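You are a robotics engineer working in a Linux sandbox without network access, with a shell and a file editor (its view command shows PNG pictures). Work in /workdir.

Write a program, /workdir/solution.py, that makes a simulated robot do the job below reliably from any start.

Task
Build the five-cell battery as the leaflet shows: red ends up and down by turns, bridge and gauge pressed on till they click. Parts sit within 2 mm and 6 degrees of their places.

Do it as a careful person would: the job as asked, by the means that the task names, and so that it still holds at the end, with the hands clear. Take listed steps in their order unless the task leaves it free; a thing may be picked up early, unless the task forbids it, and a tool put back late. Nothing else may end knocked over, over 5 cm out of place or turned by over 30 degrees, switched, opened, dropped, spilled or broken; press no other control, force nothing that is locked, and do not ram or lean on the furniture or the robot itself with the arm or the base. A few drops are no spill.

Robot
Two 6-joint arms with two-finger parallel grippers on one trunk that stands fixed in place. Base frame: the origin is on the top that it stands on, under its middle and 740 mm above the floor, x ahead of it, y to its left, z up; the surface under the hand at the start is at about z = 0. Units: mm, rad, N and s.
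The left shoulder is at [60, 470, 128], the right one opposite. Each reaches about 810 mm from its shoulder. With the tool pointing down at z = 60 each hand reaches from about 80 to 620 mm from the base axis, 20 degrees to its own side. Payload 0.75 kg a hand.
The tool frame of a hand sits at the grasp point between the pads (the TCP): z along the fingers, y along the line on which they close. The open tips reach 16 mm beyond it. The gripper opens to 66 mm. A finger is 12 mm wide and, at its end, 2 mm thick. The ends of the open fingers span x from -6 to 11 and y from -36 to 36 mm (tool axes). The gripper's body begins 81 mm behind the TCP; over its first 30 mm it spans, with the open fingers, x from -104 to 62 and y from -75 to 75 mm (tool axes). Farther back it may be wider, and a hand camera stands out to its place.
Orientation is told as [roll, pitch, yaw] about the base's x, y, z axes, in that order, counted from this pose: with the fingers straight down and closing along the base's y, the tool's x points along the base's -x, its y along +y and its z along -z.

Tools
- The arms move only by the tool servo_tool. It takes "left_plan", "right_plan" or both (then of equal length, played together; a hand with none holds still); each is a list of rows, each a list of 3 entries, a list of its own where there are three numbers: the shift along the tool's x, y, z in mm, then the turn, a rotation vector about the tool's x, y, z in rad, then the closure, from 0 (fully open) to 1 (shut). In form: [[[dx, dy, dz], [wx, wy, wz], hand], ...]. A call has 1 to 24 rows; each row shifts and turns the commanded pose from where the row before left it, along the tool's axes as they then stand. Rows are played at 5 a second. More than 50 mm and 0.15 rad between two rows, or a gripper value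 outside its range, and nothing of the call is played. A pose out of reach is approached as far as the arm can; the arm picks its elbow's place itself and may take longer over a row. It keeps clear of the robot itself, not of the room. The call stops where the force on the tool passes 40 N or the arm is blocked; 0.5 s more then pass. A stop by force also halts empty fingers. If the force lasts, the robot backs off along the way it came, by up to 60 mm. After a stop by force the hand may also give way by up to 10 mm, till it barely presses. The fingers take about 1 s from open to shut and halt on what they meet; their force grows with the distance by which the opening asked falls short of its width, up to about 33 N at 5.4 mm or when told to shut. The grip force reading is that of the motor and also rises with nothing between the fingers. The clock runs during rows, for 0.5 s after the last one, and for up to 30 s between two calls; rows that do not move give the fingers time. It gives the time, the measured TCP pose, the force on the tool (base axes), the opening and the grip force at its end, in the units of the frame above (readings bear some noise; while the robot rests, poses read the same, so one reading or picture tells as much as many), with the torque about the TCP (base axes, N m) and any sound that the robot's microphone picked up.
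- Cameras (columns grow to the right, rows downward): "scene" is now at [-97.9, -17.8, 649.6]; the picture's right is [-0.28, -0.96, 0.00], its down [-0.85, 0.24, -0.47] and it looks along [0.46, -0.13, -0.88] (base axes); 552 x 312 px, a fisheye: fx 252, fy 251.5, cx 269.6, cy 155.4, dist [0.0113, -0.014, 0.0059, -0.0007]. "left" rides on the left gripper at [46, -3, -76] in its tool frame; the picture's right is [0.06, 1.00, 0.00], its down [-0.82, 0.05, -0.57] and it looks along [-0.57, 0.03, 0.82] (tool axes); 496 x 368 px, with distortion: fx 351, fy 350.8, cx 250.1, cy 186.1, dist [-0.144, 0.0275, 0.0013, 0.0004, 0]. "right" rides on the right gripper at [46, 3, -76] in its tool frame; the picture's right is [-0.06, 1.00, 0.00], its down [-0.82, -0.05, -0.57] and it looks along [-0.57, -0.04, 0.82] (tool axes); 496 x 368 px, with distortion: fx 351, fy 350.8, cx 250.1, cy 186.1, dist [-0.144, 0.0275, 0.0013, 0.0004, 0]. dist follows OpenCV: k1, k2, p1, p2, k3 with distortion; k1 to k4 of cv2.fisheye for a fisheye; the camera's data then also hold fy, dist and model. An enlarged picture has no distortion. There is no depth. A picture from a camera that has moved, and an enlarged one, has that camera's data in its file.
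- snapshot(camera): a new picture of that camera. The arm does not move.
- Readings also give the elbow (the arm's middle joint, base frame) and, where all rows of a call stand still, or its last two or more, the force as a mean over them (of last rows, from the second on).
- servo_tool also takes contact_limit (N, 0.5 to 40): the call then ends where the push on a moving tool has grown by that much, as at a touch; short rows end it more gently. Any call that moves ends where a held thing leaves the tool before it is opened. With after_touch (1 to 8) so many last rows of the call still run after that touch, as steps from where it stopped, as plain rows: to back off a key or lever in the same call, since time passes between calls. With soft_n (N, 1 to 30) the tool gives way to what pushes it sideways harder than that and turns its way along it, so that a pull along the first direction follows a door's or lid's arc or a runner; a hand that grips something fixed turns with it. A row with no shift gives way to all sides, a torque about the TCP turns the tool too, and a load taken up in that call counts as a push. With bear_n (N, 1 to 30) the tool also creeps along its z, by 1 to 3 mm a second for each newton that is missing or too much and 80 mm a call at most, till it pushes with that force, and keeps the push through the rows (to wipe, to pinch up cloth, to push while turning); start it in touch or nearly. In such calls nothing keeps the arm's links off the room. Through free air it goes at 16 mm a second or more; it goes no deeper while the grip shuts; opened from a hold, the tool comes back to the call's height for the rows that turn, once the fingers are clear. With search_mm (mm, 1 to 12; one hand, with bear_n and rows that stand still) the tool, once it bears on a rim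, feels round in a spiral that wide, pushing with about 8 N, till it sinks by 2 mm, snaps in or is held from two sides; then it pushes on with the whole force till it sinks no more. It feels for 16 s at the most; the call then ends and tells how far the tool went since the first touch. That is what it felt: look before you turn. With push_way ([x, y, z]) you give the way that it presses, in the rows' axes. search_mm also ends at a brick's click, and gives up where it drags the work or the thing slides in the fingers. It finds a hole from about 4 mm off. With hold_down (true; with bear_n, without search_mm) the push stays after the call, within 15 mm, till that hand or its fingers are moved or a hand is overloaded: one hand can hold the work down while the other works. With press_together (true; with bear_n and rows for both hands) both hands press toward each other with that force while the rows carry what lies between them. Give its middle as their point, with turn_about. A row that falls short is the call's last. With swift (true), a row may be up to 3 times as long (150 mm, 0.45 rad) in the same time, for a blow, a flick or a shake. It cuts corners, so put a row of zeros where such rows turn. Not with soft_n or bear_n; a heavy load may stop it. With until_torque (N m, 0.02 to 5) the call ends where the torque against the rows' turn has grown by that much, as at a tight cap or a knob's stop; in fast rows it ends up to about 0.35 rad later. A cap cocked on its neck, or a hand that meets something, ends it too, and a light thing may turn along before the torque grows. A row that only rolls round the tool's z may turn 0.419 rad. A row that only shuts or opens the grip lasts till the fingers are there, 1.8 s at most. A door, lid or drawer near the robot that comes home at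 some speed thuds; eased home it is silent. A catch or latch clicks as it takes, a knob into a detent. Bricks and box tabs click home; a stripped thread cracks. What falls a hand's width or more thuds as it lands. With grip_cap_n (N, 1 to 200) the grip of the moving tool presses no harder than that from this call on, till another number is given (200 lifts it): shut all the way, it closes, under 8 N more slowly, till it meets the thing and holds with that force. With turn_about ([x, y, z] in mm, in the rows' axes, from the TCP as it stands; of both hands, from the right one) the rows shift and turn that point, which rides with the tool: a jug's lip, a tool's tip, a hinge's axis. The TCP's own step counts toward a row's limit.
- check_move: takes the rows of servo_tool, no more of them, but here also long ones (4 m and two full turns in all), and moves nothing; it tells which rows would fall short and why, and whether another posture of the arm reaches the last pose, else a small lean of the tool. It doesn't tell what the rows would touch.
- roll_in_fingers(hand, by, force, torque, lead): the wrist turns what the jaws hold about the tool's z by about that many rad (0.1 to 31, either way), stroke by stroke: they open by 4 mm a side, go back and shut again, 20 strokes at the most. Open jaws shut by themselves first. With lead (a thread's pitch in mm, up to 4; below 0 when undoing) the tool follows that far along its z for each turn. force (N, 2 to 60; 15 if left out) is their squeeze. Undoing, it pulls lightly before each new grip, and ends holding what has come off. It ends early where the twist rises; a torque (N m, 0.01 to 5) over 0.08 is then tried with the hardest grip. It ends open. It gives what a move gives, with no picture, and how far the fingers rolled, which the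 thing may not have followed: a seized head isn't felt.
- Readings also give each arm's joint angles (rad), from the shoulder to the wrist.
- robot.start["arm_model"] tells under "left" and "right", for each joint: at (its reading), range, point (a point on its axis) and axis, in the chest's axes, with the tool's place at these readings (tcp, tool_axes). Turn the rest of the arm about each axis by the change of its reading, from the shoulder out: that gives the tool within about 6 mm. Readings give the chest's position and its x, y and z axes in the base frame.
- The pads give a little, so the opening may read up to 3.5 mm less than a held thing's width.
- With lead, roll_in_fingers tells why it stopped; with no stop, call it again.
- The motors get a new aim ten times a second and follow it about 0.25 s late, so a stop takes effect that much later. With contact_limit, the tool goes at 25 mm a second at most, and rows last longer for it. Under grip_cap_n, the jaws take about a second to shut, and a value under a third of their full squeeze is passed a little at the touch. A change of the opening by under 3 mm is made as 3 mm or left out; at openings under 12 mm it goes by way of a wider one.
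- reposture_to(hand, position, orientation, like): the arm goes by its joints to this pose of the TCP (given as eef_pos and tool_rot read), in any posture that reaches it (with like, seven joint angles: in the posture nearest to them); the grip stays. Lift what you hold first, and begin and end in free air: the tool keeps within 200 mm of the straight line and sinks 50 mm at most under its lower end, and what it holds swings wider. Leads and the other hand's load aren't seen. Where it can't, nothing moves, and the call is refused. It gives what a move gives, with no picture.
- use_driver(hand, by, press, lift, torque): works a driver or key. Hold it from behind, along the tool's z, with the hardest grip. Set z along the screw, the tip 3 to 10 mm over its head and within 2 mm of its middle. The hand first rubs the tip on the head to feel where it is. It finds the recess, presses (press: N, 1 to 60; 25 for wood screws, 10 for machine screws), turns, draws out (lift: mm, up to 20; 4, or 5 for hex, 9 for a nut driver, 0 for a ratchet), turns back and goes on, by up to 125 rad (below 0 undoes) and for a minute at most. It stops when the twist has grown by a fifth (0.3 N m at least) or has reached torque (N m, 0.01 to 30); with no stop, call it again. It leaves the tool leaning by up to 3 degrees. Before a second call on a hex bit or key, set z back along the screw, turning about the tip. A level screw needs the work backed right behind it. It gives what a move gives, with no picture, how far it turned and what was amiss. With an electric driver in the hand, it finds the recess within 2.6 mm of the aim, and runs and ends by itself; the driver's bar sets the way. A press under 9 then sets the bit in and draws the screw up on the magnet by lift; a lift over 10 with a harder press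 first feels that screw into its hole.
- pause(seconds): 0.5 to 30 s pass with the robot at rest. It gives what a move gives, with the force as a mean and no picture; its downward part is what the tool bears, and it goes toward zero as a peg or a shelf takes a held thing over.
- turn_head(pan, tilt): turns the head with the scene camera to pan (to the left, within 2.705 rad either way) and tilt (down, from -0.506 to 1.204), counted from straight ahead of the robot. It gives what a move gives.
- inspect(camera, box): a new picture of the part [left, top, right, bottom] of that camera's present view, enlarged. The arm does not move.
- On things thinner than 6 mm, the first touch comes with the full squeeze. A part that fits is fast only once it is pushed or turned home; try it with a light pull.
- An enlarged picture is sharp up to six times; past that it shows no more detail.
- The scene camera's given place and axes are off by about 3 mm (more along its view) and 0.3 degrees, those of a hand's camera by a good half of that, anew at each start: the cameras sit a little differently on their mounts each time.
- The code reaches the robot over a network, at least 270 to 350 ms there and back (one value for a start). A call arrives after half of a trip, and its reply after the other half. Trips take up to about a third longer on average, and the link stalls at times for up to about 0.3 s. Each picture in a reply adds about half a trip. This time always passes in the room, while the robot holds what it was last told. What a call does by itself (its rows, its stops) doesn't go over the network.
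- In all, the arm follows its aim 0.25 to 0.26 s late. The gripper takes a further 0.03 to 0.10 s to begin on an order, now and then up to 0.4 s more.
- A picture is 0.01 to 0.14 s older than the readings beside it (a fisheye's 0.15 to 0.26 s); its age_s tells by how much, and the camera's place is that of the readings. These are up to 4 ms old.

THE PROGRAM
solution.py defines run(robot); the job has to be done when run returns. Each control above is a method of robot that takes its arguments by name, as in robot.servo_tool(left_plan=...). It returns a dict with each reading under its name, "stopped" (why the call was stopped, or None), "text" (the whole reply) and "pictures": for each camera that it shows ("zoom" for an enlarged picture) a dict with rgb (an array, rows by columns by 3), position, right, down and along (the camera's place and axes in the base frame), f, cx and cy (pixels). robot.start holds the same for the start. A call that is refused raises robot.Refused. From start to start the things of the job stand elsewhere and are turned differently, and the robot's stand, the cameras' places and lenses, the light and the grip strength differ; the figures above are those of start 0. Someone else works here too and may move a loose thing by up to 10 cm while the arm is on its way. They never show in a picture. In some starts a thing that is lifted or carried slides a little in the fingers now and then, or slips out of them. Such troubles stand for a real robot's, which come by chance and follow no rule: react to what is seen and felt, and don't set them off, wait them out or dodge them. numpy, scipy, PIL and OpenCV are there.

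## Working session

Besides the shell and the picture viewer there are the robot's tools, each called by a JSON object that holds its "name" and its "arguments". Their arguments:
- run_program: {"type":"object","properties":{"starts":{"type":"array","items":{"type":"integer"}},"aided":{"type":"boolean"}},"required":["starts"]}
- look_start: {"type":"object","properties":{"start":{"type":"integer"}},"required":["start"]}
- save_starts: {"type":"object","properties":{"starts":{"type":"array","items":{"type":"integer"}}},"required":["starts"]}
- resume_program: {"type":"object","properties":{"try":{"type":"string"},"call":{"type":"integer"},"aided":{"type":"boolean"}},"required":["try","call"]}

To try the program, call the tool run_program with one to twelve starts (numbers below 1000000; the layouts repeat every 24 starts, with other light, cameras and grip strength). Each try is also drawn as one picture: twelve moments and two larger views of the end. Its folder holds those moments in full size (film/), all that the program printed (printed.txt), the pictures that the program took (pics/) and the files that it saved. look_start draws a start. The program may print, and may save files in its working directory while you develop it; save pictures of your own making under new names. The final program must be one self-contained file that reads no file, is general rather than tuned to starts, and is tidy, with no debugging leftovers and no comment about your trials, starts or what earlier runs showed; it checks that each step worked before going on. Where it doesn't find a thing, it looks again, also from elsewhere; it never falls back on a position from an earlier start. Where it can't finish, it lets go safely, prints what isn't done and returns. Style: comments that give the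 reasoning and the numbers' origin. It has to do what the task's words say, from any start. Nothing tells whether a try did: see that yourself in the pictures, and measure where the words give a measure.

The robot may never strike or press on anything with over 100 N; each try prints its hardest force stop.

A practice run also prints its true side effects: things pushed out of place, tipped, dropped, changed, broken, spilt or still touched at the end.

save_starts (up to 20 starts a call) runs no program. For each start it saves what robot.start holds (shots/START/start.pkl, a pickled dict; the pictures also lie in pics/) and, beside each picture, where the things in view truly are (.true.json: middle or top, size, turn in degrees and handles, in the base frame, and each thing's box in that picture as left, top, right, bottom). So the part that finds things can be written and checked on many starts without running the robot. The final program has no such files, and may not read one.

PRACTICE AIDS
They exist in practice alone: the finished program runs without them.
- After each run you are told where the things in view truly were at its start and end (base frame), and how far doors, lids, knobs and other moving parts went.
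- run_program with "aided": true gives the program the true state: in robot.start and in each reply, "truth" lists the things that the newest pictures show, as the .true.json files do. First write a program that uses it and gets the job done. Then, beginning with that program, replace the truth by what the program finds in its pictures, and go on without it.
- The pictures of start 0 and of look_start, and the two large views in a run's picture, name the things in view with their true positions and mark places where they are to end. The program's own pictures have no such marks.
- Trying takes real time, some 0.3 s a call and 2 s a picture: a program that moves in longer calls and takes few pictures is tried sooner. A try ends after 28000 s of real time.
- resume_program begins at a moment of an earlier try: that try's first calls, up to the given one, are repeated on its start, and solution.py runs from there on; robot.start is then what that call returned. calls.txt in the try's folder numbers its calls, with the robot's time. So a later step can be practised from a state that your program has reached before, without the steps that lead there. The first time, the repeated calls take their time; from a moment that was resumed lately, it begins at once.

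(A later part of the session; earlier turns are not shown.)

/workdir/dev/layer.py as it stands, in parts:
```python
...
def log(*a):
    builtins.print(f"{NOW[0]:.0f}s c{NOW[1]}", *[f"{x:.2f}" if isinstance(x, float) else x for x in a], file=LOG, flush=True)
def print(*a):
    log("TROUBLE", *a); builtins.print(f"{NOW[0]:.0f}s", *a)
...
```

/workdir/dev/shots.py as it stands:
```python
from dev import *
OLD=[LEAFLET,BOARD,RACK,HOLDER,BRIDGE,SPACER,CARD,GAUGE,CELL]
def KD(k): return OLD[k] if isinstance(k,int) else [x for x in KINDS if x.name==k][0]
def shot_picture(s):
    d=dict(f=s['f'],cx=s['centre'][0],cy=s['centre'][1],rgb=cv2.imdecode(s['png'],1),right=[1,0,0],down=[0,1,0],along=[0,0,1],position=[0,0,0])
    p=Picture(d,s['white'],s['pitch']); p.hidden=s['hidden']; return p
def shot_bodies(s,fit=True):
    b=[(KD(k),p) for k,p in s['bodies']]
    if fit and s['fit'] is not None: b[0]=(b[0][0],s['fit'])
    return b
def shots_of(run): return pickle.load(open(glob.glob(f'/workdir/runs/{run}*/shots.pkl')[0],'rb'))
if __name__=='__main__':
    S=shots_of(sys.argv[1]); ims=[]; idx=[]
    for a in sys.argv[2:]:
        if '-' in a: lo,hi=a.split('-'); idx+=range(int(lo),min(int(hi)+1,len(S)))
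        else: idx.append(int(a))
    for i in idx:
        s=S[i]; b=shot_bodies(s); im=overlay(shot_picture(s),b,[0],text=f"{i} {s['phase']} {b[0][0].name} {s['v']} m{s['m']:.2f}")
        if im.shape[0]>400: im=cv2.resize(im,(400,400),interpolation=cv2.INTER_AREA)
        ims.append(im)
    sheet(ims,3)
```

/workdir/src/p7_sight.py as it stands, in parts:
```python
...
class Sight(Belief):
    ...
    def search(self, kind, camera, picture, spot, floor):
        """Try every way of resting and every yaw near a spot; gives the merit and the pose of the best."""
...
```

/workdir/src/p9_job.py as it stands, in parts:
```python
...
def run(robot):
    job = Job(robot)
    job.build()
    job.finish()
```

{"name": "run_program", "arguments": {"starts": [12,13,14,15,16,17,18,19,20,21,22,23]}}

```text
start 12: the program ran to its end; ended at 1156 s after 804 calls; force stops 0; side effects: none; picture: runs/037_start12/film.png
truly, at the start (base frame, mm): cell holder middle [281.0, -184.0, 39.0], turned 172.0 degrees; green protection card middle [233.0, -365.0, 25.0], turned -90.0 degrees; purple lithium cell middle [192.0, 5.0, 9.0], turned -51.0 degrees; purple lithium cell middle [262.0, 60.0, 39.0], turned -90.0 degrees; purple lithium cell middle [291.0, -67.0, 15.0], turned 88.0 degrees; purple lithium cell middle [318.0, 35.0, 39.0], turned -90.0 degrees; purple lithium cell middle [229.0, -63.0, 15.0], turned 27.0 degrees; orange cell spacer middle [295.0, -405.0, 11.0], turned -90.0 degrees; orange contact bridge middle [393.0, -329.0, 16.0], turned -100.0 degrees; charge gauge module middle [213.0, -521.0, 9.0], turned -35.0 degrees; pack parts board middle [300.0, -405.0, 10.0], turned -90.0 degrees; blue workshop t-shirt middle [328.0, 307.0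, 44.0], its own corners (two of the hem, then the upper outer ends) [[422.0, 316.0, 4.0], [318.0, 288.0, 2.0], [409.0, 436.0, 12.0], [397.0, 248.0, 1.0]], the middle of its top edge [218.0, 340.0, 4.0], 12% lying open; battery leaflet middle [553.0, -211.0, 133.0], turned -88.0 degrees; lamp test box middle [485.0, 735.0, 48.0], turned -90.0 degrees; yellow test lead middle [305.0, 739.0, 3.0]; blue test lead middle [230.0, 739.0, 3.0]
truly, at the end (base frame, mm): cell holder middle [284.0, -183.0, 39.0], turned 174.0 degrees; green protection card middle [286.0, -160.0, 25.0], turned 174.0 degrees; orange cell spacer middle [283.0, -191.0, 53.0], turned 174.0 degrees; orange contact bridge middle [283.0, -191.0, 83.0], turned 174.0 degrees; charge gauge module middle [283.0, -191.0, 94.0], turned -6.0 degrees; pack parts board middle [297.0, -405.0, 10.0], turned -90.0 degrees; blue workshop t-shirt middle [328.0, 307.0, 44.0], its own corners (two of the hem, then the upper outer ends) [[422.0, 316.0, 4.0], [318.0, 288.0, 2.0], [409.0, 436.0, 12.0], [397.0, 248.0, 1.0]], the middle of its top edge [218.0, 340.0, 4.0], 12% lying open; lamp test box middle [485.0, 735.0, 48.0], turned -90.0 degrees; yellow test lead middle [305.0, 739.0, 3.0]; blue test lead middle [230.0, 739.0, 3.0]; battery leaflet middle [553.0, -211.0, 133.0], turned -88.0 degrees
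151s A setback: the holder is not where it was.
597s A setback: the part has left the fingers.
980s A setback: the gauge is not where it was.
1030s A setback: the part has left the fingers.
1156s The battery is built; bridge and gauge have clicked.

start 13: the program ran to its end; ended at 705 s after 495 calls; force stops 0; side effects: none; picture: runs/037_start13/film.png
truly, at the start (base frame, mm): cell holder middle [292.0, -199.0, 39.0], turned -6.0 degrees; green protection card middle [222.0, -360.0, 25.0], turned -88.0 degrees; purple lithium cell middle [229.0, -6.0, 15.0], turned 5.0 degrees; purple lithium cell middle [261.0, 49.0, 39.0], turned -87.0 degrees; purple lithium cell middle [320.0, -23.0, 39.0], turned -87.0 degrees; purple lithium cell middle [318.0, 27.0, 39.0], turned -87.0 degrees; purple lithium cell middle [244.0, -75.0, 15.0], turned -146.0 degrees; orange cell spacer middle [285.0, -399.0, 11.0], turned -88.0 degrees; orange contact bridge middle [348.0, -397.0, 18.0], turned -88.0 degrees; charge gauge module middle [227.0, -470.0, 15.0], turned -114.0 degrees; cell rack board middle [291.0, 0.0, 11.0], turned -87.0 degrees; pack parts board middle [290.0, -399.0, 10.0], turned -88.0 degrees; battery leaflet middle [546.0, -163.0, 133.0], turned -83.0 degrees; blue workshop t-shirt middle [328.0, 307.0, 44.0], its own corners (two of the hem, then the upper outer ends) [[422.0, 316.0, 4.0], [318.0, 288.0, 2.0], [409.0, 436.0, 12.0], [397.0, 248.0, 1.0]], the middle of its top edge [218.0, 340.0, 4.0], 12% lying open
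truly, at the end (base frame, mm): cell holder middle [294.0, -199.0, 39.0], turned -6.0 degrees; green protection card middle [292.0, -222.0, 25.0], turned -6.0 degrees; purple lithium cell middle [343.0, -195.0, 39.0], turned 128.0 degrees; purple lithium cell middle [271.0, -189.0, 39.0], turned 41.0 degrees; purple lithium cell middle [247.0, -186.0, 39.0], turned -153.0 degrees; purple lithium cell middle [318.0, -193.0, 39.0], turned -153.0 degrees; purple lithium cell middle [295.0, -191.0, 39.0], turned -65.0 degrees; orange cell spacer middle [305.0, -316.0, 14.0], turned -132.0 degrees; orange contact bridge middle [343.0, -397.0, 18.0], turned -89.0 degrees; charge gauge module middle [222.0, -470.0, 15.0], turned -114.0 degrees; blue workshop t-shirt middle [328.0, 307.0, 44.0], its own corners (two of the hem, then the upper outer ends) [[422.0, 316.0, 4.0], [318.0, 288.0, 2.0], [409.0, 436.0, 12.0], [397.0, 248.0, 1.0]], the middle of its top edge [218.0, 340.0, 4.0], 12% lying open; pack parts board middle [285.0, -399.0, 10.0], turned -89.0 degrees; yellow test lead middle [305.0, 739.0, 3.0]; lamp test box middle [485.0, 735.0, 48.0], turned -90.0 degrees; blue test lead middle [230.0, 739.0, 3.0]; battery leaflet middle [546.0, -163.0, 133.0], turned -83.0 degrees
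510s A setback: the part has left the fingers.
517s A setback: no grip reaches the spacer.
529s A setback: no grip reaches the spacer.
564s A setback: no grip reaches the spacer.
570s A setback: no grip reaches the spacer.
578s A setback: no grip reaches the spacer.
588s A setback: no grip reaches the spacer.
623s A setback: no grip reaches the spacer.
628s A setback: no grip reaches the spacer.
637s A setback: no grip reaches the spacer.
646s A setback: no grip reaches the spacer.
682s A setback: no grip reaches the spacer.
687s A setback: no grip reaches the spacer.
696s A setback: no grip reaches the spacer.
704s Not in place: the spacer; the bridge; the gauge.

start 14: the program ran to its end; ended at 781 s after 516 calls; force stops 0; side effects: none; picture: runs/037_start14/film.png
truly, at the start (base frame, mm): cell holder middle [281.0, -182.0, 39.0], turned 66.0 degrees; green protection card middle [221.0, -351.0, 25.0], turned -86.0 degrees; purple lithium cell middle [295.0, -32.0, 15.0], turned 7.0 degrees; purple lithium cell middle [262.0, 60.0, 39.0], turned -90.0 degrees; purple lithium cell middle [347.0, -100.0, 9.0], turned 88.0 degrees; purple lithium cell middle [318.0, 35.0, 39.0], turned -90.0 degrees; purple lithium cell middle [229.0, -50.0, 15.0], turned 2.0 degrees; orange cell spacer middle [286.0, -387.0, 11.0], turned -86.0 degrees; orange contact bridge middle [349.0, -382.0, 18.0], turned -86.0 degrees; charge gauge module middle [233.0, -474.0, 15.0], turned -29.0 degrees; pack parts board middle [291.0, -386.0, 10.0], turned -86.0 degrees; blue workshop t-shirt middle [328.0, 307.0, 44.0], its own corners (two of the hem, then the upper outer ends) [[422.0, 316.0, 4.0], [318.0, 288.0, 2.0], [409.0, 436.0, 12.0], [397.0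, 248.0, 1.0]], the middle of its top edge [218.0, 340.0, 4.0], 12% lying open; lamp test box middle [485.0, 735.0, 48.0], turned -90.0 degrees; yellow test lead middle [305.0, 739.0, 3.0]; blue test lead middle [230.0, 739.0, 3.0]; battery leaflet middle [546.0, -91.0, 133.0], turned -104.0 degrees
truly, at the end (base frame, mm): cell holder middle [281.0, -181.0, 39.0], turned 66.0 degrees; green protection card middle [302.0, -191.0, 25.0], turned 66.0 degrees; purple lithium cell middle [294.0, -134.0, 39.0], turned -85.0 degrees; purple lithium cell middle [289.0, -25.0, 15.0], turned 0.0 degrees; purple lithium cell middle [254.0, -222.0, 39.0], turned -94.0 degrees; purple lithium cell middle [264.0, -200.0, 39.0], turned -102.0 degrees; purple lithium cell middle [274.0, -178.0, 39.0], turned 131.0 degrees; orange cell spacer middle [281.0, -387.0, 11.0], turned -86.0 degrees; orange contact bridge middle [343.0, -382.0, 18.0], turned -85.0 degrees; charge gauge module middle [228.0, -474.0, 15.0], turned -28.0 degrees; blue workshop t-shirt middle [328.0, 307.0, 44.0], its own corners (two of the hem, then the upper outer ends) [[422.0, 316.0, 4.0], [318.0, 288.0, 2.0], [409.0, 436.0, 12.0], [397.0, 248.0, 1.0]], the middle of its top edge [218.0, 340.0, 4.0], 12% lying open; pack parts board middle [285.0, -387.0, 10.0], turned -85.0 degrees; lamp test box middle [485.0, 735.0, 48.0], turned -90.0 degrees; yellow test lead middle [305.0, 739.0, 3.0]; blue test lead middle [230.0, 739.0, 3.0]; yellow banana plug middle [325.0, 840.0, 6.0], turned -1.0 degrees
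339s A setback: the holder is not where it was.
496s A setback: the part has left the fingers.
579s A setback: no grip reaches the cell.
590s A setback: no grip reaches the cell.
602s A setback: no grip reaches the cell.
641s A setback: no grip reaches the cell.
649s A setback: no grip reaches the cell.
661s A setback: no grip reaches the cell.
672s A setback: no grip reaches the cell.
710s A setback: no grip reaches the cell.
717s A setback: no grip reaches the cell.
728s A setback: no grip reaches the cell.
738s A setback: no grip reaches the cell.
774s A setback: no grip reaches the cell.
781s Not in place: a cell, red end down, in socket 4; the spacer; the bridge; the gauge.

start 15: the program ran to its end; ended at 809 s after 494 calls; force stops 0; side effects: none; picture: runs/037_start15/film.png
truly, at the start (base frame, mm): cell holder middle [305.0, -185.0, 39.0], turned -46.0 degrees; green protection card middle [228.0, -357.0, 25.0], turned -87.0 degrees; purple lithium cell middle [262.0, 10.0, 39.0], turned -90.0 degrees; purple lithium cell middle [262.0, 60.0, 39.0], turned -90.0 degrees; purple lithium cell middle [314.0, -105.0, 9.0], turned 132.0 degrees; purple lithium cell middle [318.0, 35.0, 39.0], turned -90.0 degrees; purple lithium cell middle [153.0, -4.0, 9.0], turned 153.0 degrees; orange cell spacer middle [291.0, -394.0, 11.0], turned -87.0 degrees; orange contact bridge middle [354.0, -391.0, 18.0], turned -87.0 degrees; charge gauge module middle [229.0, -411.0, 15.0], turned -1.0 degrees; pack parts board middle [296.0, -393.0, 10.0], turned -87.0 degrees; blue workshop t-shirt middle [328.0, 307.0, 44.0], its own corners (two of the hem, then the upper outer ends) [[422.0, 316.0, 4.0], [318.0, 288.0, 2.0], [409.0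, 436.0, 12.0], [397.0, 248.0, 1.0]], the middle of its top edge [218.0, 340.0, 4.0], 12% lying open; battery leaflet middle [543.0, -265.0, 133.0], turned -102.0 degrees; lamp test box middle [485.0, 735.0, 48.0], turned -90.0 degrees; yellow test lead middle [305.0, 739.0, 3.0]; blue test lead middle [230.0, 739.0, 3.0]
truly, at the end (base frame, mm): cell holder middle [309.0, -185.0, 39.0], turned -45.0 degrees; green protection card middle [293.0, -201.0, 25.0], turned -45.0 degrees; orange cell spacer middle [315.0, -179.0, 53.0], turned 135.0 degrees; orange contact bridge middle [315.0, -179.0, 83.0], turned -45.0 degrees; charge gauge module middle [315.0, -179.0, 94.0], turned 135.0 degrees; pack parts board middle [296.0, -393.0, 10.0], turned -87.0 degrees; blue workshop t-shirt middle [328.0, 307.0, 44.0], its own corners (two of the hem, then the upper outer ends) [[422.0, 316.0, 4.0], [318.0, 288.0, 2.0], [409.0, 436.0, 12.0], [397.0, 248.0, 1.0]], the middle of its top edge [218.0, 340.0, 4.0], 12% lying open; lamp test box middle [485.0, 735.0, 48.0], turned -90.0 degrees; battery leaflet middle [543.0, -265.0, 133.0], turned -102.0 degrees; yellow test lead middle [305.0, 739.0, 3.0]; blue test lead middle [230.0, 739.0, 3.0]; yellow banana plug middle [325.0, 840.0, 6.0], turned -1.0 degrees
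329s A setback: the holder is not where it was.
587s A setback: the holder is not where it was.
734s A setback: the part has left the fingers.
809s The battery is built; bridge and gauge have clicked.

start 16: the program ran to its end; ended at 977 s after 662 calls; force stops 0; side effects: none; picture: runs/037_start16/film.png
truly, at the start (base frame, mm): cell holder middle [321.0, -201.0, 39.0], turned 148.0 degrees; green protection card middle [224.0, -365.0, 25.0], turned -86.0 degrees; purple lithium cell middle [231.0, 0.0, 15.0], turned -2.0 degrees; purple lithium cell middle [262.0, 60.0, 39.0], turned -90.0 degrees; purple lithium cell middle [327.0, -46.0, 15.0], turned 84.0 degrees; purple lithium cell middle [318.0, 35.0, 39.0], turned -90.0 degrees; purple lithium cell middle [262.0, -40.0, 39.0], turned -90.0 degrees; orange cell spacer middle [288.0, -400.0, 11.0], turned -86.0 degrees; orange contact bridge middle [351.0, -396.0, 18.0], turned -86.0 degrees; charge gauge module middle [212.0, -443.0, 15.0], turned -121.0 degrees; blue workshop t-shirt middle [328.0, 308.0, 44.0], its own corners (two of the hem, then the upper outer ends) [[422.0, 316.0, 4.0], [318.0, 288.0, 2.0], [408.0, 436.0, 12.0], [397.0, 248.0, 1.0]], the middle of its top edge [217.0, 340.0, 4.0], 12% lying open; lamp test box middle [485.0, 735.0, 48.0], turned -90.0 degrees; pack parts board middle [293.0, -400.0, 10.0], turned -86.0 degrees; yellow test lead middle [305.0, 739.0, 3.0]; blue test lead middle [230.0, 739.0, 3.0]; battery leaflet middle [538.0, -225.0, 133.0], turned -92.0 degrees
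truly, at the end (base frame, mm): cell holder middle [321.0, -200.0, 39.0], turned 147.0 degrees; green protection card middle [334.0, -181.0, 25.0], turned 147.0 degrees; purple lithium cell middle [357.0, -233.0, 39.0], turned 162.0 degrees; orange cell spacer middle [317.0, -207.0, 53.0], turned -33.0 degrees; orange contact bridge middle [317.0, -207.0, 83.0], turned 147.0 degrees; charge gauge module middle [317.0, -207.0, 94.0], turned -33.0 degrees; blue workshop t-shirt middle [328.0, 308.0, 44.0], its own corners (two of the hem, then the upper outer ends) [[422.0, 316.0, 4.0], [318.0, 288.0, 2.0], [408.0, 436.0, 12.0], [397.0, 248.0, 1.0]], the middle of its top edge [217.0, 340.0, 4.0], 12% lying open; pack parts board middle [292.0, -400.0, 10.0], turned -86.0 degrees; lamp test box middle [485.0, 735.0, 48.0], turned -90.0 degrees; yellow test lead middle [305.0, 739.0, 3.0]; blue test lead middle [230.0, 739.0, 3.0]; battery leaflet middle [538.0, -225.0, 133.0], turned -92.0 degrees; yellow banana plug middle [325.0, 840.0, 6.0], turned -1.0 degrees; yellow banana plug middle [285.0, 840.0, 6.0], turned -2.0 degrees; blue banana plug middle [250.0, 840.0, 6.0], turned -176.0 degrees
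301s A setback: the holder is not where it was.
446s A setback: the part has left the fingers.
516s A setback: not all is in its place after a cell, red end down, in socket 4.
606s A setback: not all is in its place after the spacer.
861s A setback: the part has left the fingers.
977s The battery is built; bridge and gauge have clicked.

start 17: the program ran to its end; ended at 1035 s after 597 calls; force stops 0; side effects: none; picture: runs/037_start17/film.png
truly, at the start (base frame, mm): cell holder middle [292.0, -214.0, 39.0], turned -20.0 degrees; green protection card middle [220.0, -366.0, 25.0], turned -84.0 degrees; purple lithium cell middle [136.0, 25.0, 9.0], turned -8.0 degrees; purple lithium cell middle [262.0, 60.0, 39.0], turned -90.0 degrees; purple lithium cell middle [307.0, -52.0, 15.0], turned 41.0 degrees; purple lithium cell middle [318.0, 35.0, 39.0], turned -90.0 degrees; purple lithium cell middle [262.0, -40.0, 39.0], turned -90.0 degrees; orange cell spacer middle [286.0, -399.0, 11.0], turned -84.0 degrees; orange contact bridge middle [368.0, -421.0, 18.0], turned -81.0 degrees; charge gauge module middle [220.0, -520.0, 9.0], turned 173.0 degrees; blue workshop t-shirt middle [328.0, 308.0, 44.0], its own corners (two of the hem, then the upper outer ends) [[422.0, 316.0, 4.0], [318.0, 288.0, 2.0], [408.0, 436.0, 12.0], [397.0, 248.0, 1.0]], the middle of its top edge [217.0, 340.0, 4.0], 12% lying open; pack parts board middle [291.0, -399.0, 10.0], turned -84.0 degrees; lamp test box middle [485.0, 735.0, 48.0], turned -90.0 degrees; yellow test lead middle [305.0, 739.0, 3.0]; blue test lead middle [230.0, 739.0, 3.0]; battery leaflet middle [542.0, -198.0, 133.0], turned -99.0 degrees
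truly, at the end (base frame, mm): cell holder middle [292.0, -213.0, 39.0], turned -19.0 degrees; green protection card middle [284.0, -234.0, 25.0], turned -19.0 degrees; purple lithium cell middle [340.0, -221.0, 39.0], turned 171.0 degrees; orange cell spacer middle [294.0, -205.0, 53.0], turned 161.0 degrees; orange contact bridge middle [294.0, -205.0, 83.0], turned -19.0 degrees; charge gauge module middle [390.0, -255.0, 9.0], turned -127.0 degrees; blue workshop t-shirt middle [328.0, 308.0, 44.0], its own corners (two of the hem, then the upper outer ends) [[422.0, 316.0, 4.0], [318.0, 288.0, 2.0], [408.0, 436.0, 12.0], [397.0, 248.0, 1.0]], the middle of its top edge [217.0, 340.0, 4.0], 12% lying open; pack parts board middle [287.0, -400.0, 10.0], turned -84.0 degrees; lamp test box middle [485.0, 735.0, 48.0], turned -90.0 degrees; yellow test lead middle [305.0, 739.0, 3.0]; blue test lead middle [230.0, 739.0, 3.0]; battery leaflet middle [542.0, -198.0, 133.0], turned -99.0 degrees; yellow banana plug middle [325.0, 840.0, 6.0], turned -1.0 degrees; yellow banana plug middle [285.0, 840.0, 6.0], turned -2.0 degrees; blue banana plug middle [250.0, 840.0, 6.0], turned -176.0 degrees
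126s A setback: the holder is not where it was.
217s A setback: the part has left the fingers.
709s A setback: the part has left the fingers.
746s A setback: the fingers missed the gauge.
788s A setback: the fingers missed the gauge.
846s A setback: the fingers missed the gauge.
873s A setback: the gauge is not where it was.
932s A setback: stopped in row 6 (right hand): the force on the tool changed by as much as was asked; the commanded pose now lies on the row's line, as far along as the tool got.
954s A setback: the gauge is not where it was.
987s A setback: no grip reaches the gauge.
993s A setback: no grip reaches the gauge.
998s A setback: no grip reaches the gauge.
1004s A setback: no grip reaches the gauge.
1029s A setback: no grip reaches the gauge.
1035s Not in place: the gauge.

start 18: the program ran to its end; ended at 820 s after 570 calls; force stops 0; side effects: none; picture: runs/037_start18/film.png
truly, at the start (base frame, mm): cell holder middle [271.0, -164.0, 39.0], turned -11.0 degrees; green protection card middle [233.0, -365.0, 25.0], turned -90.0 degrees; purple lithium cell middle [265.0, 4.0, 39.0], turned -91.0 degrees; purple lithium cell middle [267.0, 54.0, 39.0], turned -91.0 degrees; purple lithium cell middle [339.0, -57.0, 15.0], turned 73.0 degrees; purple lithium cell middle [322.0, 28.0, 39.0], turned -91.0 degrees; purple lithium cell middle [289.0, -62.0, 15.0], turned 178.0 degrees; orange cell spacer middle [295.0, -405.0, 11.0], turned -90.0 degrees; orange contact bridge middle [358.0, -405.0, 18.0], turned -90.0 degrees; charge gauge module middle [243.0, -509.0, 13.0], turned 139.0 degrees; pack parts board middle [300.0, -405.0, 10.0], turned -90.0 degrees; blue workshop t-shirt middle [328.0, 308.0, 44.0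], its own corners (two of the hem, then the upper outer ends) [[422.0, 316.0, 4.0], [318.0, 288.0, 2.0], [408.0, 436.0, 12.0], [397.0, 248.0, 1.0]], the middle of its top edge [217.0, 340.0, 4.0], 12% lying open; battery leaflet middle [530.0, -284.0, 133.0], turned -90.0 degrees; lamp test box middle [485.0, 735.0, 48.0], turned -90.0 degrees; yellow test lead middle [305.0, 739.0, 3.0]; blue test lead middle [230.0, 739.0, 3.0]
truly, at the end (base frame, mm): cell holder middle [274.0, -165.0, 39.0], turned -11.0 degrees; green protection card middle [270.0, -187.0, 25.0], turned -11.0 degrees; orange contact bridge middle [276.0, -157.0, 83.0], turned -11.0 degrees; charge gauge module middle [276.0, -157.0, 94.0], turned 169.0 degrees; pack parts board middle [299.0, -405.0, 10.0], turned -90.0 degrees; blue workshop t-shirt middle [328.0, 308.0, 44.0], its own corners (two of the hem, then the upper outer ends) [[422.0, 316.0, 4.0], [318.0, 288.0, 2.0], [408.0, 436.0, 12.0], [397.0, 248.0, 1.0]], the middle of its top edge [217.0, 340.0, 4.0], 12% lying open; battery leaflet middle [530.0, -284.0, 133.0], turned -90.0 degrees; lamp test box middle [485.0, 735.0, 48.0], turned -90.0 degrees; yellow test lead middle [305.0, 739.0, 3.0]; blue test lead middle [230.0, 739.0, 3.0]
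606s A setback: the part has left the fingers.
694s A setback: the holder is not where it was.
751s A setback: the gauge has to be gripped in another way.
820s The battery is built; bridge and gauge have clicked.

start 19: the program ran to its end; ended at 891 s after 536 calls; force stops 0; side effects: none; picture: runs/037_start19/film.png
truly, at the start (base frame, mm): cell holder middle [323.0, -177.0, 39.0], turned 21.0 degrees; green protection card middle [223.0, -366.0, 25.0], turned -91.0 degrees; purple lithium cell middle [262.0, 10.0, 39.0], turned -90.0 degrees; purple lithium cell middle [262.0, 60.0, 39.0], turned -90.0 degrees; purple lithium cell middle [353.0, -43.0, 15.0], turned 107.0 degrees; purple lithium cell middle [318.0, 35.0, 39.0], turned -90.0 degrees; purple lithium cell middle [260.0, -150.0, 9.0], turned -78.0 degrees; orange cell spacer middle [284.0, -407.0, 11.0], turned -91.0 degrees; orange contact bridge middle [364.0, -391.0, 18.0], turned -67.0 degrees; charge gauge module middle [234.0, -491.0, 15.0], turned 26.0 degrees; cell rack board middle [290.0, 10.0, 11.0], turned -90.0 degrees; blue workshop t-shirt middle [328.0, 307.0, 44.0], its own corners (two of the hem, then the upper outer ends) [[422.0, 316.0, 4.0], [318.0, 288.0, 2.0], [409.0, 436.0, 12.0], [397.0, 248.0, 1.0]], the middle of its top edge [218.0, 340.0, 4.0], 12% lying open; pack parts board middle [289.0, -407.0, 10.0], turned -91.0 degrees; battery leaflet middle [540.0, -215.0, 133.0], turned -88.0 degrees
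truly, at the end (base frame, mm): cell holder middle [291.0, -224.0, 39.0], turned 26.0 degrees; green protection card middle [301.0, -245.0, 25.0], turned 26.0 degrees; purple lithium cell middle [244.0, -238.0, 39.0], turned -123.0 degrees; purple lithium cell middle [266.0, -228.0, 39.0], turned -139.0 degrees; purple lithium cell middle [331.0, -196.0, 39.0], turned 179.0 degrees; purple lithium cell middle [309.0, -207.0, 39.0], turned -140.0 degrees; purple lithium cell middle [287.0, -217.0, 39.0], turned 52.0 degrees; orange cell spacer middle [287.0, -217.0, 53.0], turned -154.0 degrees; orange contact bridge middle [287.0, -217.0, 83.0], turned 26.0 degrees; charge gauge module middle [287.0, -217.0, 94.0], turned 26.0 degrees; blue workshop t-shirt middle [328.0, 307.0, 44.0], its own corners (two of the hem, then the upper outer ends) [[422.0, 316.0, 4.0], [318.0, 288.0, 2.0], [409.0, 436.0, 12.0], [397.0, 248.0, 1.0]], the middle of its top edge [218.0, 340.0, 4.0], 12% lying open; pack parts board middle [287.0, -407.0, 10.0], turned -91.0 degrees; battery leaflet middle [540.0, -215.0, 133.0], turned -88.0 degrees; yellow test lead middle [305.0, 739.0, 3.0]; lamp test box middle [485.0, 735.0, 48.0], turned -90.0 degrees; blue test lead middle [230.0, 739.0, 3.0]
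215s A setback: the card does not go in.
291s A setback: the holder is not where it was.
614s A setback: the holder is not where it was.
695s A setback: the part has left the fingers.
891s The battery is built; bridge and gauge have clicked.

start 20: the program ran to its end; ended at 798 s after 518 calls; force stops 0; side effects: none; picture: runs/037_start20/film.png
truly, at the start (base frame, mm): cell holder middle [296.0, -195.0, 39.0], turned 7.0 degrees; green protection card middle [233.0, -365.0, 25.0], turned -90.0 degrees; purple lithium cell middle [165.0, 64.0, 9.0], turned 157.0 degrees; purple lithium cell middle [279.0, 61.0, 39.0], turned -100.0 degrees; purple lithium cell middle [320.0, -23.0, 39.0], turned -100.0 degrees; purple lithium cell middle [329.0, 27.0, 39.0], turned -100.0 degrees; purple lithium cell middle [261.0, -37.0, 39.0], turned -100.0 degrees; orange cell spacer middle [295.0, -405.0, 11.0], turned -90.0 degrees; orange contact bridge middle [358.0, -405.0, 18.0], turned -90.0 degrees; charge gauge module middle [252.0, -504.0, 14.0], turned -53.0 degrees; cell rack board middle [297.0, 7.0, 11.0], turned -100.0 degrees; battery leaflet middle [516.0, -204.0, 133.0], turned -89.0 degrees; pack parts board middle [300.0, -405.0, 10.0], turned -90.0 degrees; blue workshop t-shirt middle [328.0, 308.0, 44.0], its own corners (two of the hem, then the upper outer ends) [[422.0, 316.0, 4.0], [318.0, 288.0, 2.0], [408.0, 436.0, 12.0], [397.0, 248.0, 1.0]], the middle of its top edge [217.0, 340.0, 4.0], 12% lying open
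truly, at the end (base frame, mm): cell holder middle [297.0, -196.0, 39.0], turned 6.0 degrees; green protection card middle [300.0, -219.0, 25.0], turned 6.0 degrees; purple lithium cell middle [320.0, -185.0, 39.0], turned -168.0 degrees; purple lithium cell middle [297.0, -188.0, 39.0], turned -146.0 degrees; purple lithium cell middle [273.0, -191.0, 39.0], turned -34.0 degrees; purple lithium cell middle [249.0, -194.0, 39.0], turned -156.0 degrees; orange cell spacer middle [297.0, -188.0, 53.0], turned -174.0 degrees; orange contact bridge middle [296.0, -188.0, 83.0], turned 6.0 degrees; charge gauge module middle [296.0, -188.0, 94.0], turned 6.0 degrees; blue workshop t-shirt middle [328.0, 308.0, 44.0], its own corners (two of the hem, then the upper outer ends) [[422.0, 316.0, 4.0], [318.0, 288.0, 2.0], [408.0, 436.0, 12.0], [397.0, 248.0, 1.0]], the middle of its top edge [217.0, 340.0, 4.0], 12% lying open; pack parts board middle [298.0, -405.0, 10.0], turned -90.0 degrees; battery leaflet middle [516.0, -204.0, 133.0], turned -89.0 degrees; yellow test lead middle [305.0, 739.0, 3.0]; lamp test box middle [485.0, 735.0, 48.0], turned -90.0 degrees; blue test lead middle [230.0, 739.0, 3.0]
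133s A setback: the holder is not where it was.
221s A setback: the part has left the fingers.
742s A setback: the holder is not where it was.
798s The battery is built; bridge and gauge have clicked.

start 21: the program ran to its end; ended at 971 s after 695 calls; force stops 0; side effects: none; picture: runs/037_start21/film.png
truly, at the start (base frame, mm): cell holder middle [320.0, -189.0, 39.0], turned -97.0 degrees; green protection card middle [220.0, -356.0, 25.0], turned -88.0 degrees; purple lithium cell middle [272.0, 0.0, 39.0], turned -92.0 degrees; purple lithium cell middle [274.0, 50.0, 39.0], turned -92.0 degrees; purple lithium cell middle [327.0, -27.0, 39.0], turned -92.0 degrees; purple lithium cell middle [329.0, 23.0, 39.0], turned -92.0 degrees; purple lithium cell middle [294.0, -75.0, 15.0], turned 106.0 degrees; orange cell spacer middle [284.0, -394.0, 11.0], turned -88.0 degrees; orange contact bridge middle [346.0, -391.0, 18.0], turned -88.0 degrees; charge gauge module middle [221.0, -465.0, 15.0], turned 154.0 degrees; cell rack board middle [300.0, -1.0, 11.0], turned -92.0 degrees; pack parts board middle [289.0, -393.0, 10.0], turned -88.0 degrees; blue workshop t-shirt middle [328.0, 308.0, 44.0], its own corners (two of the hem, then the upper outer ends) [[422.0, 316.0, 4.0], [318.0, 288.0, 2.0], [408.0, 436.0, 12.0], [397.0, 248.0, 1.0]], the middle of its top edge [217.0, 340.0, 4.0], 12% lying open; battery leaflet middle [544.0, -208.0, 133.0], turned -79.0 degrees
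truly, at the end (base frame, mm): cell holder middle [322.0, -190.0, 39.0], turned -98.0 degrees; green protection card middle [300.0, -187.0, 25.0], turned -98.0 degrees; purple lithium cell middle [331.0, -190.0, 39.0], turned -99.0 degrees; purple lithium cell middle [327.0, -215.0, 39.0], turned 35.0 degrees; purple lithium cell middle [337.0, -143.0, 39.0], turned -69.0 degrees; purple lithium cell middle [334.0, -167.0, 39.0], turned -85.0 degrees; purple lithium cell middle [324.0, -238.0, 39.0], turned 119.0 degrees; orange cell spacer middle [331.0, -191.0, 53.0], turned -98.0 degrees; orange contact bridge middle [355.0, -260.0, 18.0], turned -95.0 degrees; charge gauge module middle [221.0, -465.0, 15.0], turned 154.0 degrees; blue workshop t-shirt middle [328.0, 308.0, 44.0], its own corners (two of the hem, then the upper outer ends) [[422.0, 316.0, 4.0], [318.0, 288.0, 2.0], [408.0, 436.0, 12.0], [397.0, 248.0, 1.0]], the middle of its top edge [217.0, 340.0, 4.0], 12% lying open; pack parts board middle [288.0, -393.0, 10.0], turned -88.0 degrees; yellow test lead middle [305.0, 739.0, 3.0]; lamp test box middle [485.0, 735.0, 48.0], turned -90.0 degrees; battery leaflet middle [544.0, -208.0, 133.0], turned -79.0 degrees; blue test lead middle [230.0, 739.0, 3.0]
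130s A setback: the holder is not where it was.
392s A setback: the part has left the fingers.
723s A setback: the part has left the fingers.
798s A setback: no grip reaches the bridge.
809s A setback: no grip reaches the bridge.
844s A setback: no grip reaches the bridge.
849s A setback: no grip reaches the bridge.
859s A setback: no grip reaches the bridge.
868s A setback: no grip reaches the bridge.
904s A setback: no grip reaches the bridge.
909s A setback: no grip reaches the bridge.
919s A setback: no grip reaches the bridge.
929s A setback: no grip reaches the bridge.
965s A setback: no grip reaches the bridge.
971s Not in place: the bridge; the gauge.

start 22: the program ran to its end; ended at 632 s after 398 calls; force stops 0; side effects: none; picture: runs/037_start22/film.png
truly, at the start (base frame, mm): cell holder middle [267.0, -221.0, 39.0], turned -175.0 degrees; green protection card middle [218.0, -418.0, 25.0], turned -62.0 degrees; purple lithium cell middle [294.0, -12.0, 39.0], turned 67.0 degrees; purple lithium cell middle [262.0, 60.0, 39.0], turned -90.0 degrees; purple lithium cell middle [301.0, -89.0, 13.0], turned -168.0 degrees; purple lithium cell middle [318.0, 35.0, 39.0], turned -90.0 degrees; purple lithium cell middle [262.0, -40.0, 39.0], turned -90.0 degrees; orange cell spacer middle [291.0, -425.0, 11.0], turned -62.0 degrees; orange contact bridge middle [347.0, -396.0, 18.0], turned -62.0 degrees; charge gauge module middle [241.0, -499.0, 15.0], turned 84.0 degrees; blue workshop t-shirt middle [328.0, 308.0, 44.0], its own corners (two of the hem, then the upper outer ends) [[422.0, 316.0, 4.0], [318.0, 288.0, 2.0], [408.0, 436.0, 12.0], [397.0, 248.0, 1.0]], the middle of its top edge [217.0, 340.0, 4.0],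 12% lying open; pack parts board middle [296.0, -423.0, 10.0], turned -62.0 degrees; lamp test box middle [485.0, 735.0, 48.0], turned -90.0 degrees; battery leaflet middle [535.0, -272.0, 133.0], turned -89.0 degrees; yellow test lead middle [305.0, 739.0, 3.0]; blue test lead middle [230.0, 739.0, 3.0]
truly, at the end (base frame, mm): cell holder middle [267.0, -219.0, 39.0], turned -176.0 degrees; green protection card middle [266.0, -197.0, 25.0], turned -176.0 degrees; orange cell spacer middle [268.0, -227.0, 53.0], turned 4.0 degrees; orange contact bridge middle [268.0, -227.0, 83.0], turned -176.0 degrees; charge gauge module middle [268.0, -227.0, 94.0], turned -176.0 degrees; blue workshop t-shirt middle [328.0, 308.0, 44.0], its own corners (two of the hem, then the upper outer ends) [[422.0, 316.0, 4.0], [318.0, 288.0, 2.0], [408.0, 436.0, 12.0], [397.0, 248.0, 1.0]], the middle of its top edge [217.0, 340.0, 4.0], 12% lying open; pack parts board middle [294.0, -424.0, 10.0], turned -62.0 degrees; lamp test box middle [485.0, 735.0, 48.0], turned -90.0 degrees; yellow test lead middle [305.0, 739.0, 3.0]; battery leaflet middle [535.0, -272.0, 133.0], turned -89.0 degrees; blue test lead middle [230.0, 739.0, 3.0]; yellow banana plug middle [325.0, 840.0, 6.0], turned -1.0 degrees; yellow banana plug middle [285.0, 840.0, 6.0], turned -2.0 degrees; blue banana plug middle [250.0, 840.0, 6.0], turned -176.0 degrees
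140s A setback: the holder is not where it was.
521s A setback: the holder is not where it was.
631s The battery is built; bridge and gauge have clicked.

start 23: the program ran to its end; ended at 831 s after 486 calls; force stops 0; side effects: none; picture: runs/037_start23/film.png
truly, at the start (base frame, mm): cell holder middle [303.0, -166.0, 39.0], turned -12.0 degrees; green protection card middle [226.0, -348.0, 25.0], turned -97.0 degrees; purple lithium cell middle [149.0, 40.0, 9.0], turned 171.0 degrees; purple lithium cell middle [262.0, 60.0, 39.0], turned -90.0 degrees; purple lithium cell middle [318.0, -15.0, 39.0], turned -90.0 degrees; purple lithium cell middle [318.0, 35.0, 39.0], turned -90.0 degrees; purple lithium cell middle [262.0, -40.0, 39.0], turned -90.0 degrees; orange cell spacer middle [283.0, -396.0, 11.0], turned -97.0 degrees; orange contact bridge middle [371.0, -468.0, 16.0], turned -101.0 degrees; charge gauge module middle [214.0, -481.0, 15.0], turned -113.0 degrees; cell rack board middle [290.0, 10.0, 11.0], turned -90.0 degrees; pack parts board middle [288.0, -397.0, 10.0], turned -97.0 degrees; blue workshop t-shirt middle [328.0, 307.0, 44.0], its own corners (two of the hem, then the upper outer ends) [[422.0, 316.0, 4.0], [318.0, 288.0, 2.0], [409.0, 436.0, 12.0], [397.0, 248.0, 1.0]], the middle of its top edge [218.0, 340.0, 4.0], 12% lying open; battery leaflet middle [544.0, -219.0, 133.0], turned -92.0 degrees
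truly, at the end (base frame, mm): cell holder middle [307.0, -165.0, 39.0], turned -12.0 degrees; green protection card middle [302.0, -187.0, 25.0], turned -12.0 degrees; purple lithium cell middle [285.0, -152.0, 39.0], turned -178.0 degrees; purple lithium cell middle [308.0, -157.0, 39.0], turned -102.0 degrees; purple lithium cell middle [332.0, -162.0, 39.0], turned -180.0 degrees; purple lithium cell middle [261.0, -147.0, 39.0], turned -178.0 degrees; orange contact bridge middle [308.0, -157.0, 83.0], turned -12.0 degrees; charge gauge module middle [308.0, -157.0, 94.0], turned -12.0 degrees; blue workshop t-shirt middle [328.0, 307.0, 44.0], its own corners (two of the hem, then the upper outer ends) [[422.0, 316.0, 4.0], [318.0, 288.0, 2.0], [409.0, 436.0, 12.0], [397.0, 248.0, 1.0]], the middle of its top edge [218.0, 340.0, 4.0], 12% lying open; pack parts board middle [285.0, -397.0, 10.0], turned -97.0 degrees; battery leaflet middle [544.0, -219.0, 133.0], turned -92.0 degrees; yellow test lead middle [305.0, 739.0, 3.0]; lamp test box middle [485.0, 735.0, 48.0], turned -90.0 degrees; blue test lead middle [230.0, 739.0, 3.0]
458s A setback: the holder is not where it was.
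543s A setback: the part has left the fingers.
711s A setback: the part has left the fingers.
831s The battery is built; bridge and gauge have clicked.
```

```bash
cd /workdir; for s in 13 14 17 21; do echo "== $s"; grep -E "DO (pick|put_down|set_aside|insert)|TROUBLE" runs/037_start$s/log.txt | tail -n +12 | grep -A9 "drop injected" | cut -c1-170 | tail -11; done; python - <<'EOF'
import re,subprocess,cv2,numpy as np
ims=[]
for s,k in ((13,'spacer'),(14,'cell'),(17,'gauge'),(21,'bridge')):
    L=[l for l in open(f'/workdir/runs/037_start{s}/log.txt') if re.search(f'#\\d+ head {k} True',l)]
    ns=[re.search(r'#(\d+)',l).group(1) for l in L]
    print(s,L[-6:] if k=='cell' else L[-1])
    n=ns[-1] if k!='cell' else ns[-5:]
    subprocess.run(['python','shots.py',f'037_start{s}']+([n] if isinstance(n,str) else n),cwd='/workdir/dev')
    im=cv2.imread('/workdir/tmp/a.png'); cv2.imwrite(f'/workdir/tmp/c{s}.png',im); ims.append(im[:400,:400])
cv2.imwrite('/workdir/tmp/a.png',np.hstack(ims))
EOF
```

```text
== 13
506s c288 TROUBLE A drop injected spacer [ 302. -273.  120.]
510s c290 TROUBLE A setback: the part has left the fingers.
517s c308 TROUBLE A setback: no grip reaches the spacer.
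529s c321 TROUBLE A setback: no grip reaches the spacer.
564s c344 TROUBLE A setback: no grip reaches the spacer.
570s c357 TROUBLE A setback: no grip reaches the spacer.
578s c370 TROUBLE A setback: no grip reaches the spacer.
588s c383 TROUBLE A setback: no grip reaches the spacer.
623s c406 TROUBLE A setback: no grip reaches the spacer.
628s c419 TROUBLE A setback: no grip reaches the spacer.
== 14
493s c280 TROUBLE A drop injected cell [279. -94. 158.]
496s c282 TROUBLE A setback: the part has left the fingers.
501s c298 DO pick cell@[316.  30.  38.] up[ 0.01 -0.01 -1.  ] cost 4.5 skew 0 w18 at [ -1.  -1. -16.] dir [-0.18 -0.18  0.97]
527s c306 DO insert a cell, red end down, in socket 2 @[ 259. -205.   39.] up[ 0.  0. -1.]
579s c340 TROUBLE A setback: no grip reaches the cell.
590s c355 TROUBLE A setback: no grip reaches the cell.
602s c368 TROUBLE A setback: no grip reaches the cell.
641s c391 TROUBLE A setback: no grip reaches the cell.
649s c404 TROUBLE A setback: no grip reaches the cell.
661s c417 TROUBLE A setback: no grip reaches the cell.
== 17
706s c433 TROUBLE A drop injected gauge [ 261. -261.  156.]
709s c435 TROUBLE A setback: the part has left the fingers.
714s c444 DO pick gauge@[ 377. -263.   19.] up[ 0.44  0.9  -0.01] cost 19.0 skew -0.2 w17.4 at [ 2.  2. -0.] dir [ 0.71  0.71 -0.  ]
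746s c453 TROUBLE A setback: the fingers missed the gauge.
758s c463 DO pick gauge@[ 370. -262.   19.] up[ 0.52  0.85 -0.01] cost 19.7 skew 0 w17.4 at [ 2.  2. -0.] dir [ 0.71  0.71 -0.  ]
788s c472 TROUBLE A setback: the fingers missed the gauge.
820s c491 DO pick gauge@[ 374. -261.   19.] up[0.43 0.9  0.06] cost 23.3 skew 0 w17.4 at [ 2.  2. -0.] dir [ 0.71  0.71 -0.  ]
846s c498 TROUBLE A setback: the fingers missed the gauge.
859s c508 DO pick gauge@[ 374. -260.   20.] up[0.35 0.93 0.08] cost 24.3 skew -0.2 w17.4 at [ 2.  2. -0.] dir [ 0.71  0.71 -0.  ]
873s c518 TROUBLE A setback: the gauge is not where it was.
== 21
--
720s c490 TROUBLE A drop injected bridge [ 332. -188.  115.]
723s c492 TROUBLE A setback: the part has left the fingers.
798s c537 TROUBLE A setback: no grip reaches the bridge.
809s c550 TROUBLE A setback: no grip reaches the bridge.
844s c572 TROUBLE A setback: no grip reaches the bridge.
849s c585 TROUBLE A setback: no grip reaches the bridge.
859s c598 TROUBLE A setback: no grip reaches the bridge.
868s c611 TROUBLE A setback: no grip reaches the bridge.
904s c633 TROUBLE A setback: no grip reaches the bridge.
909s c646 TROUBLE A setback: no grip reaches the bridge.
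13 696s c488   #352 head spacer True m0.93 q0.87 n1 moved [ 0.2 -0.3 -3. ] [ 0.1 -0.1  0. ] sig [3.  2.7 3.7]

14 ['738s c491   #297 head cell True m0.88 q0.88 n1 moved [ 0.  -4.9 -6.9] [ 0.3  0.1 -0. ] sig [0.7 1.  0.9]\n', '749s c500   #305 head cell True m0.98 q0.96 n1 moved [-0.2  2.8  4.1] [ 0.1  0.3 -0.1] sig [0.8 1.1 0.8]\n', '749s c501   #306 head cell True m0.99 q0.98 n1 moved [-0.2  1.5  2. ] [ 0.3 -0.1  0. ] sig [0.8 1.1 0.9]\n', '749s c502   #307 head cell True m0.99 q0.98 n1 moved [0.1 1.6 2.2] [ 0.3 -0.  -0. ] sig [0.7 1.1 0.9]\n', '749s c503   #308 head cell True m0.87 q0.76 n1 moved [0.5 0.5 0.1] [-0. -0. -0.] sig [3.9 2.7 3.1]\n', '749s c504   #309 head cell True m0.89 q0.90 n1 moved [ 0.  -4.7 -6.7] [ 0.3  0.1 -0. ] sig [0.7 1.  0.9]\n']
17 1010s c587   #327 head gauge True m0.86 q0.88 n1 moved [0.1 0.4 0.4] [ 0.1  0.7 -0.3] sig [3.1 3.6 2.2]

21 939s c678   #370 head bridge True m0.91 q0.96 n1 moved [ 0.3  0.6 -0.7] [-0.  0.  0.] sig [3.2 3.6 2.8]
```

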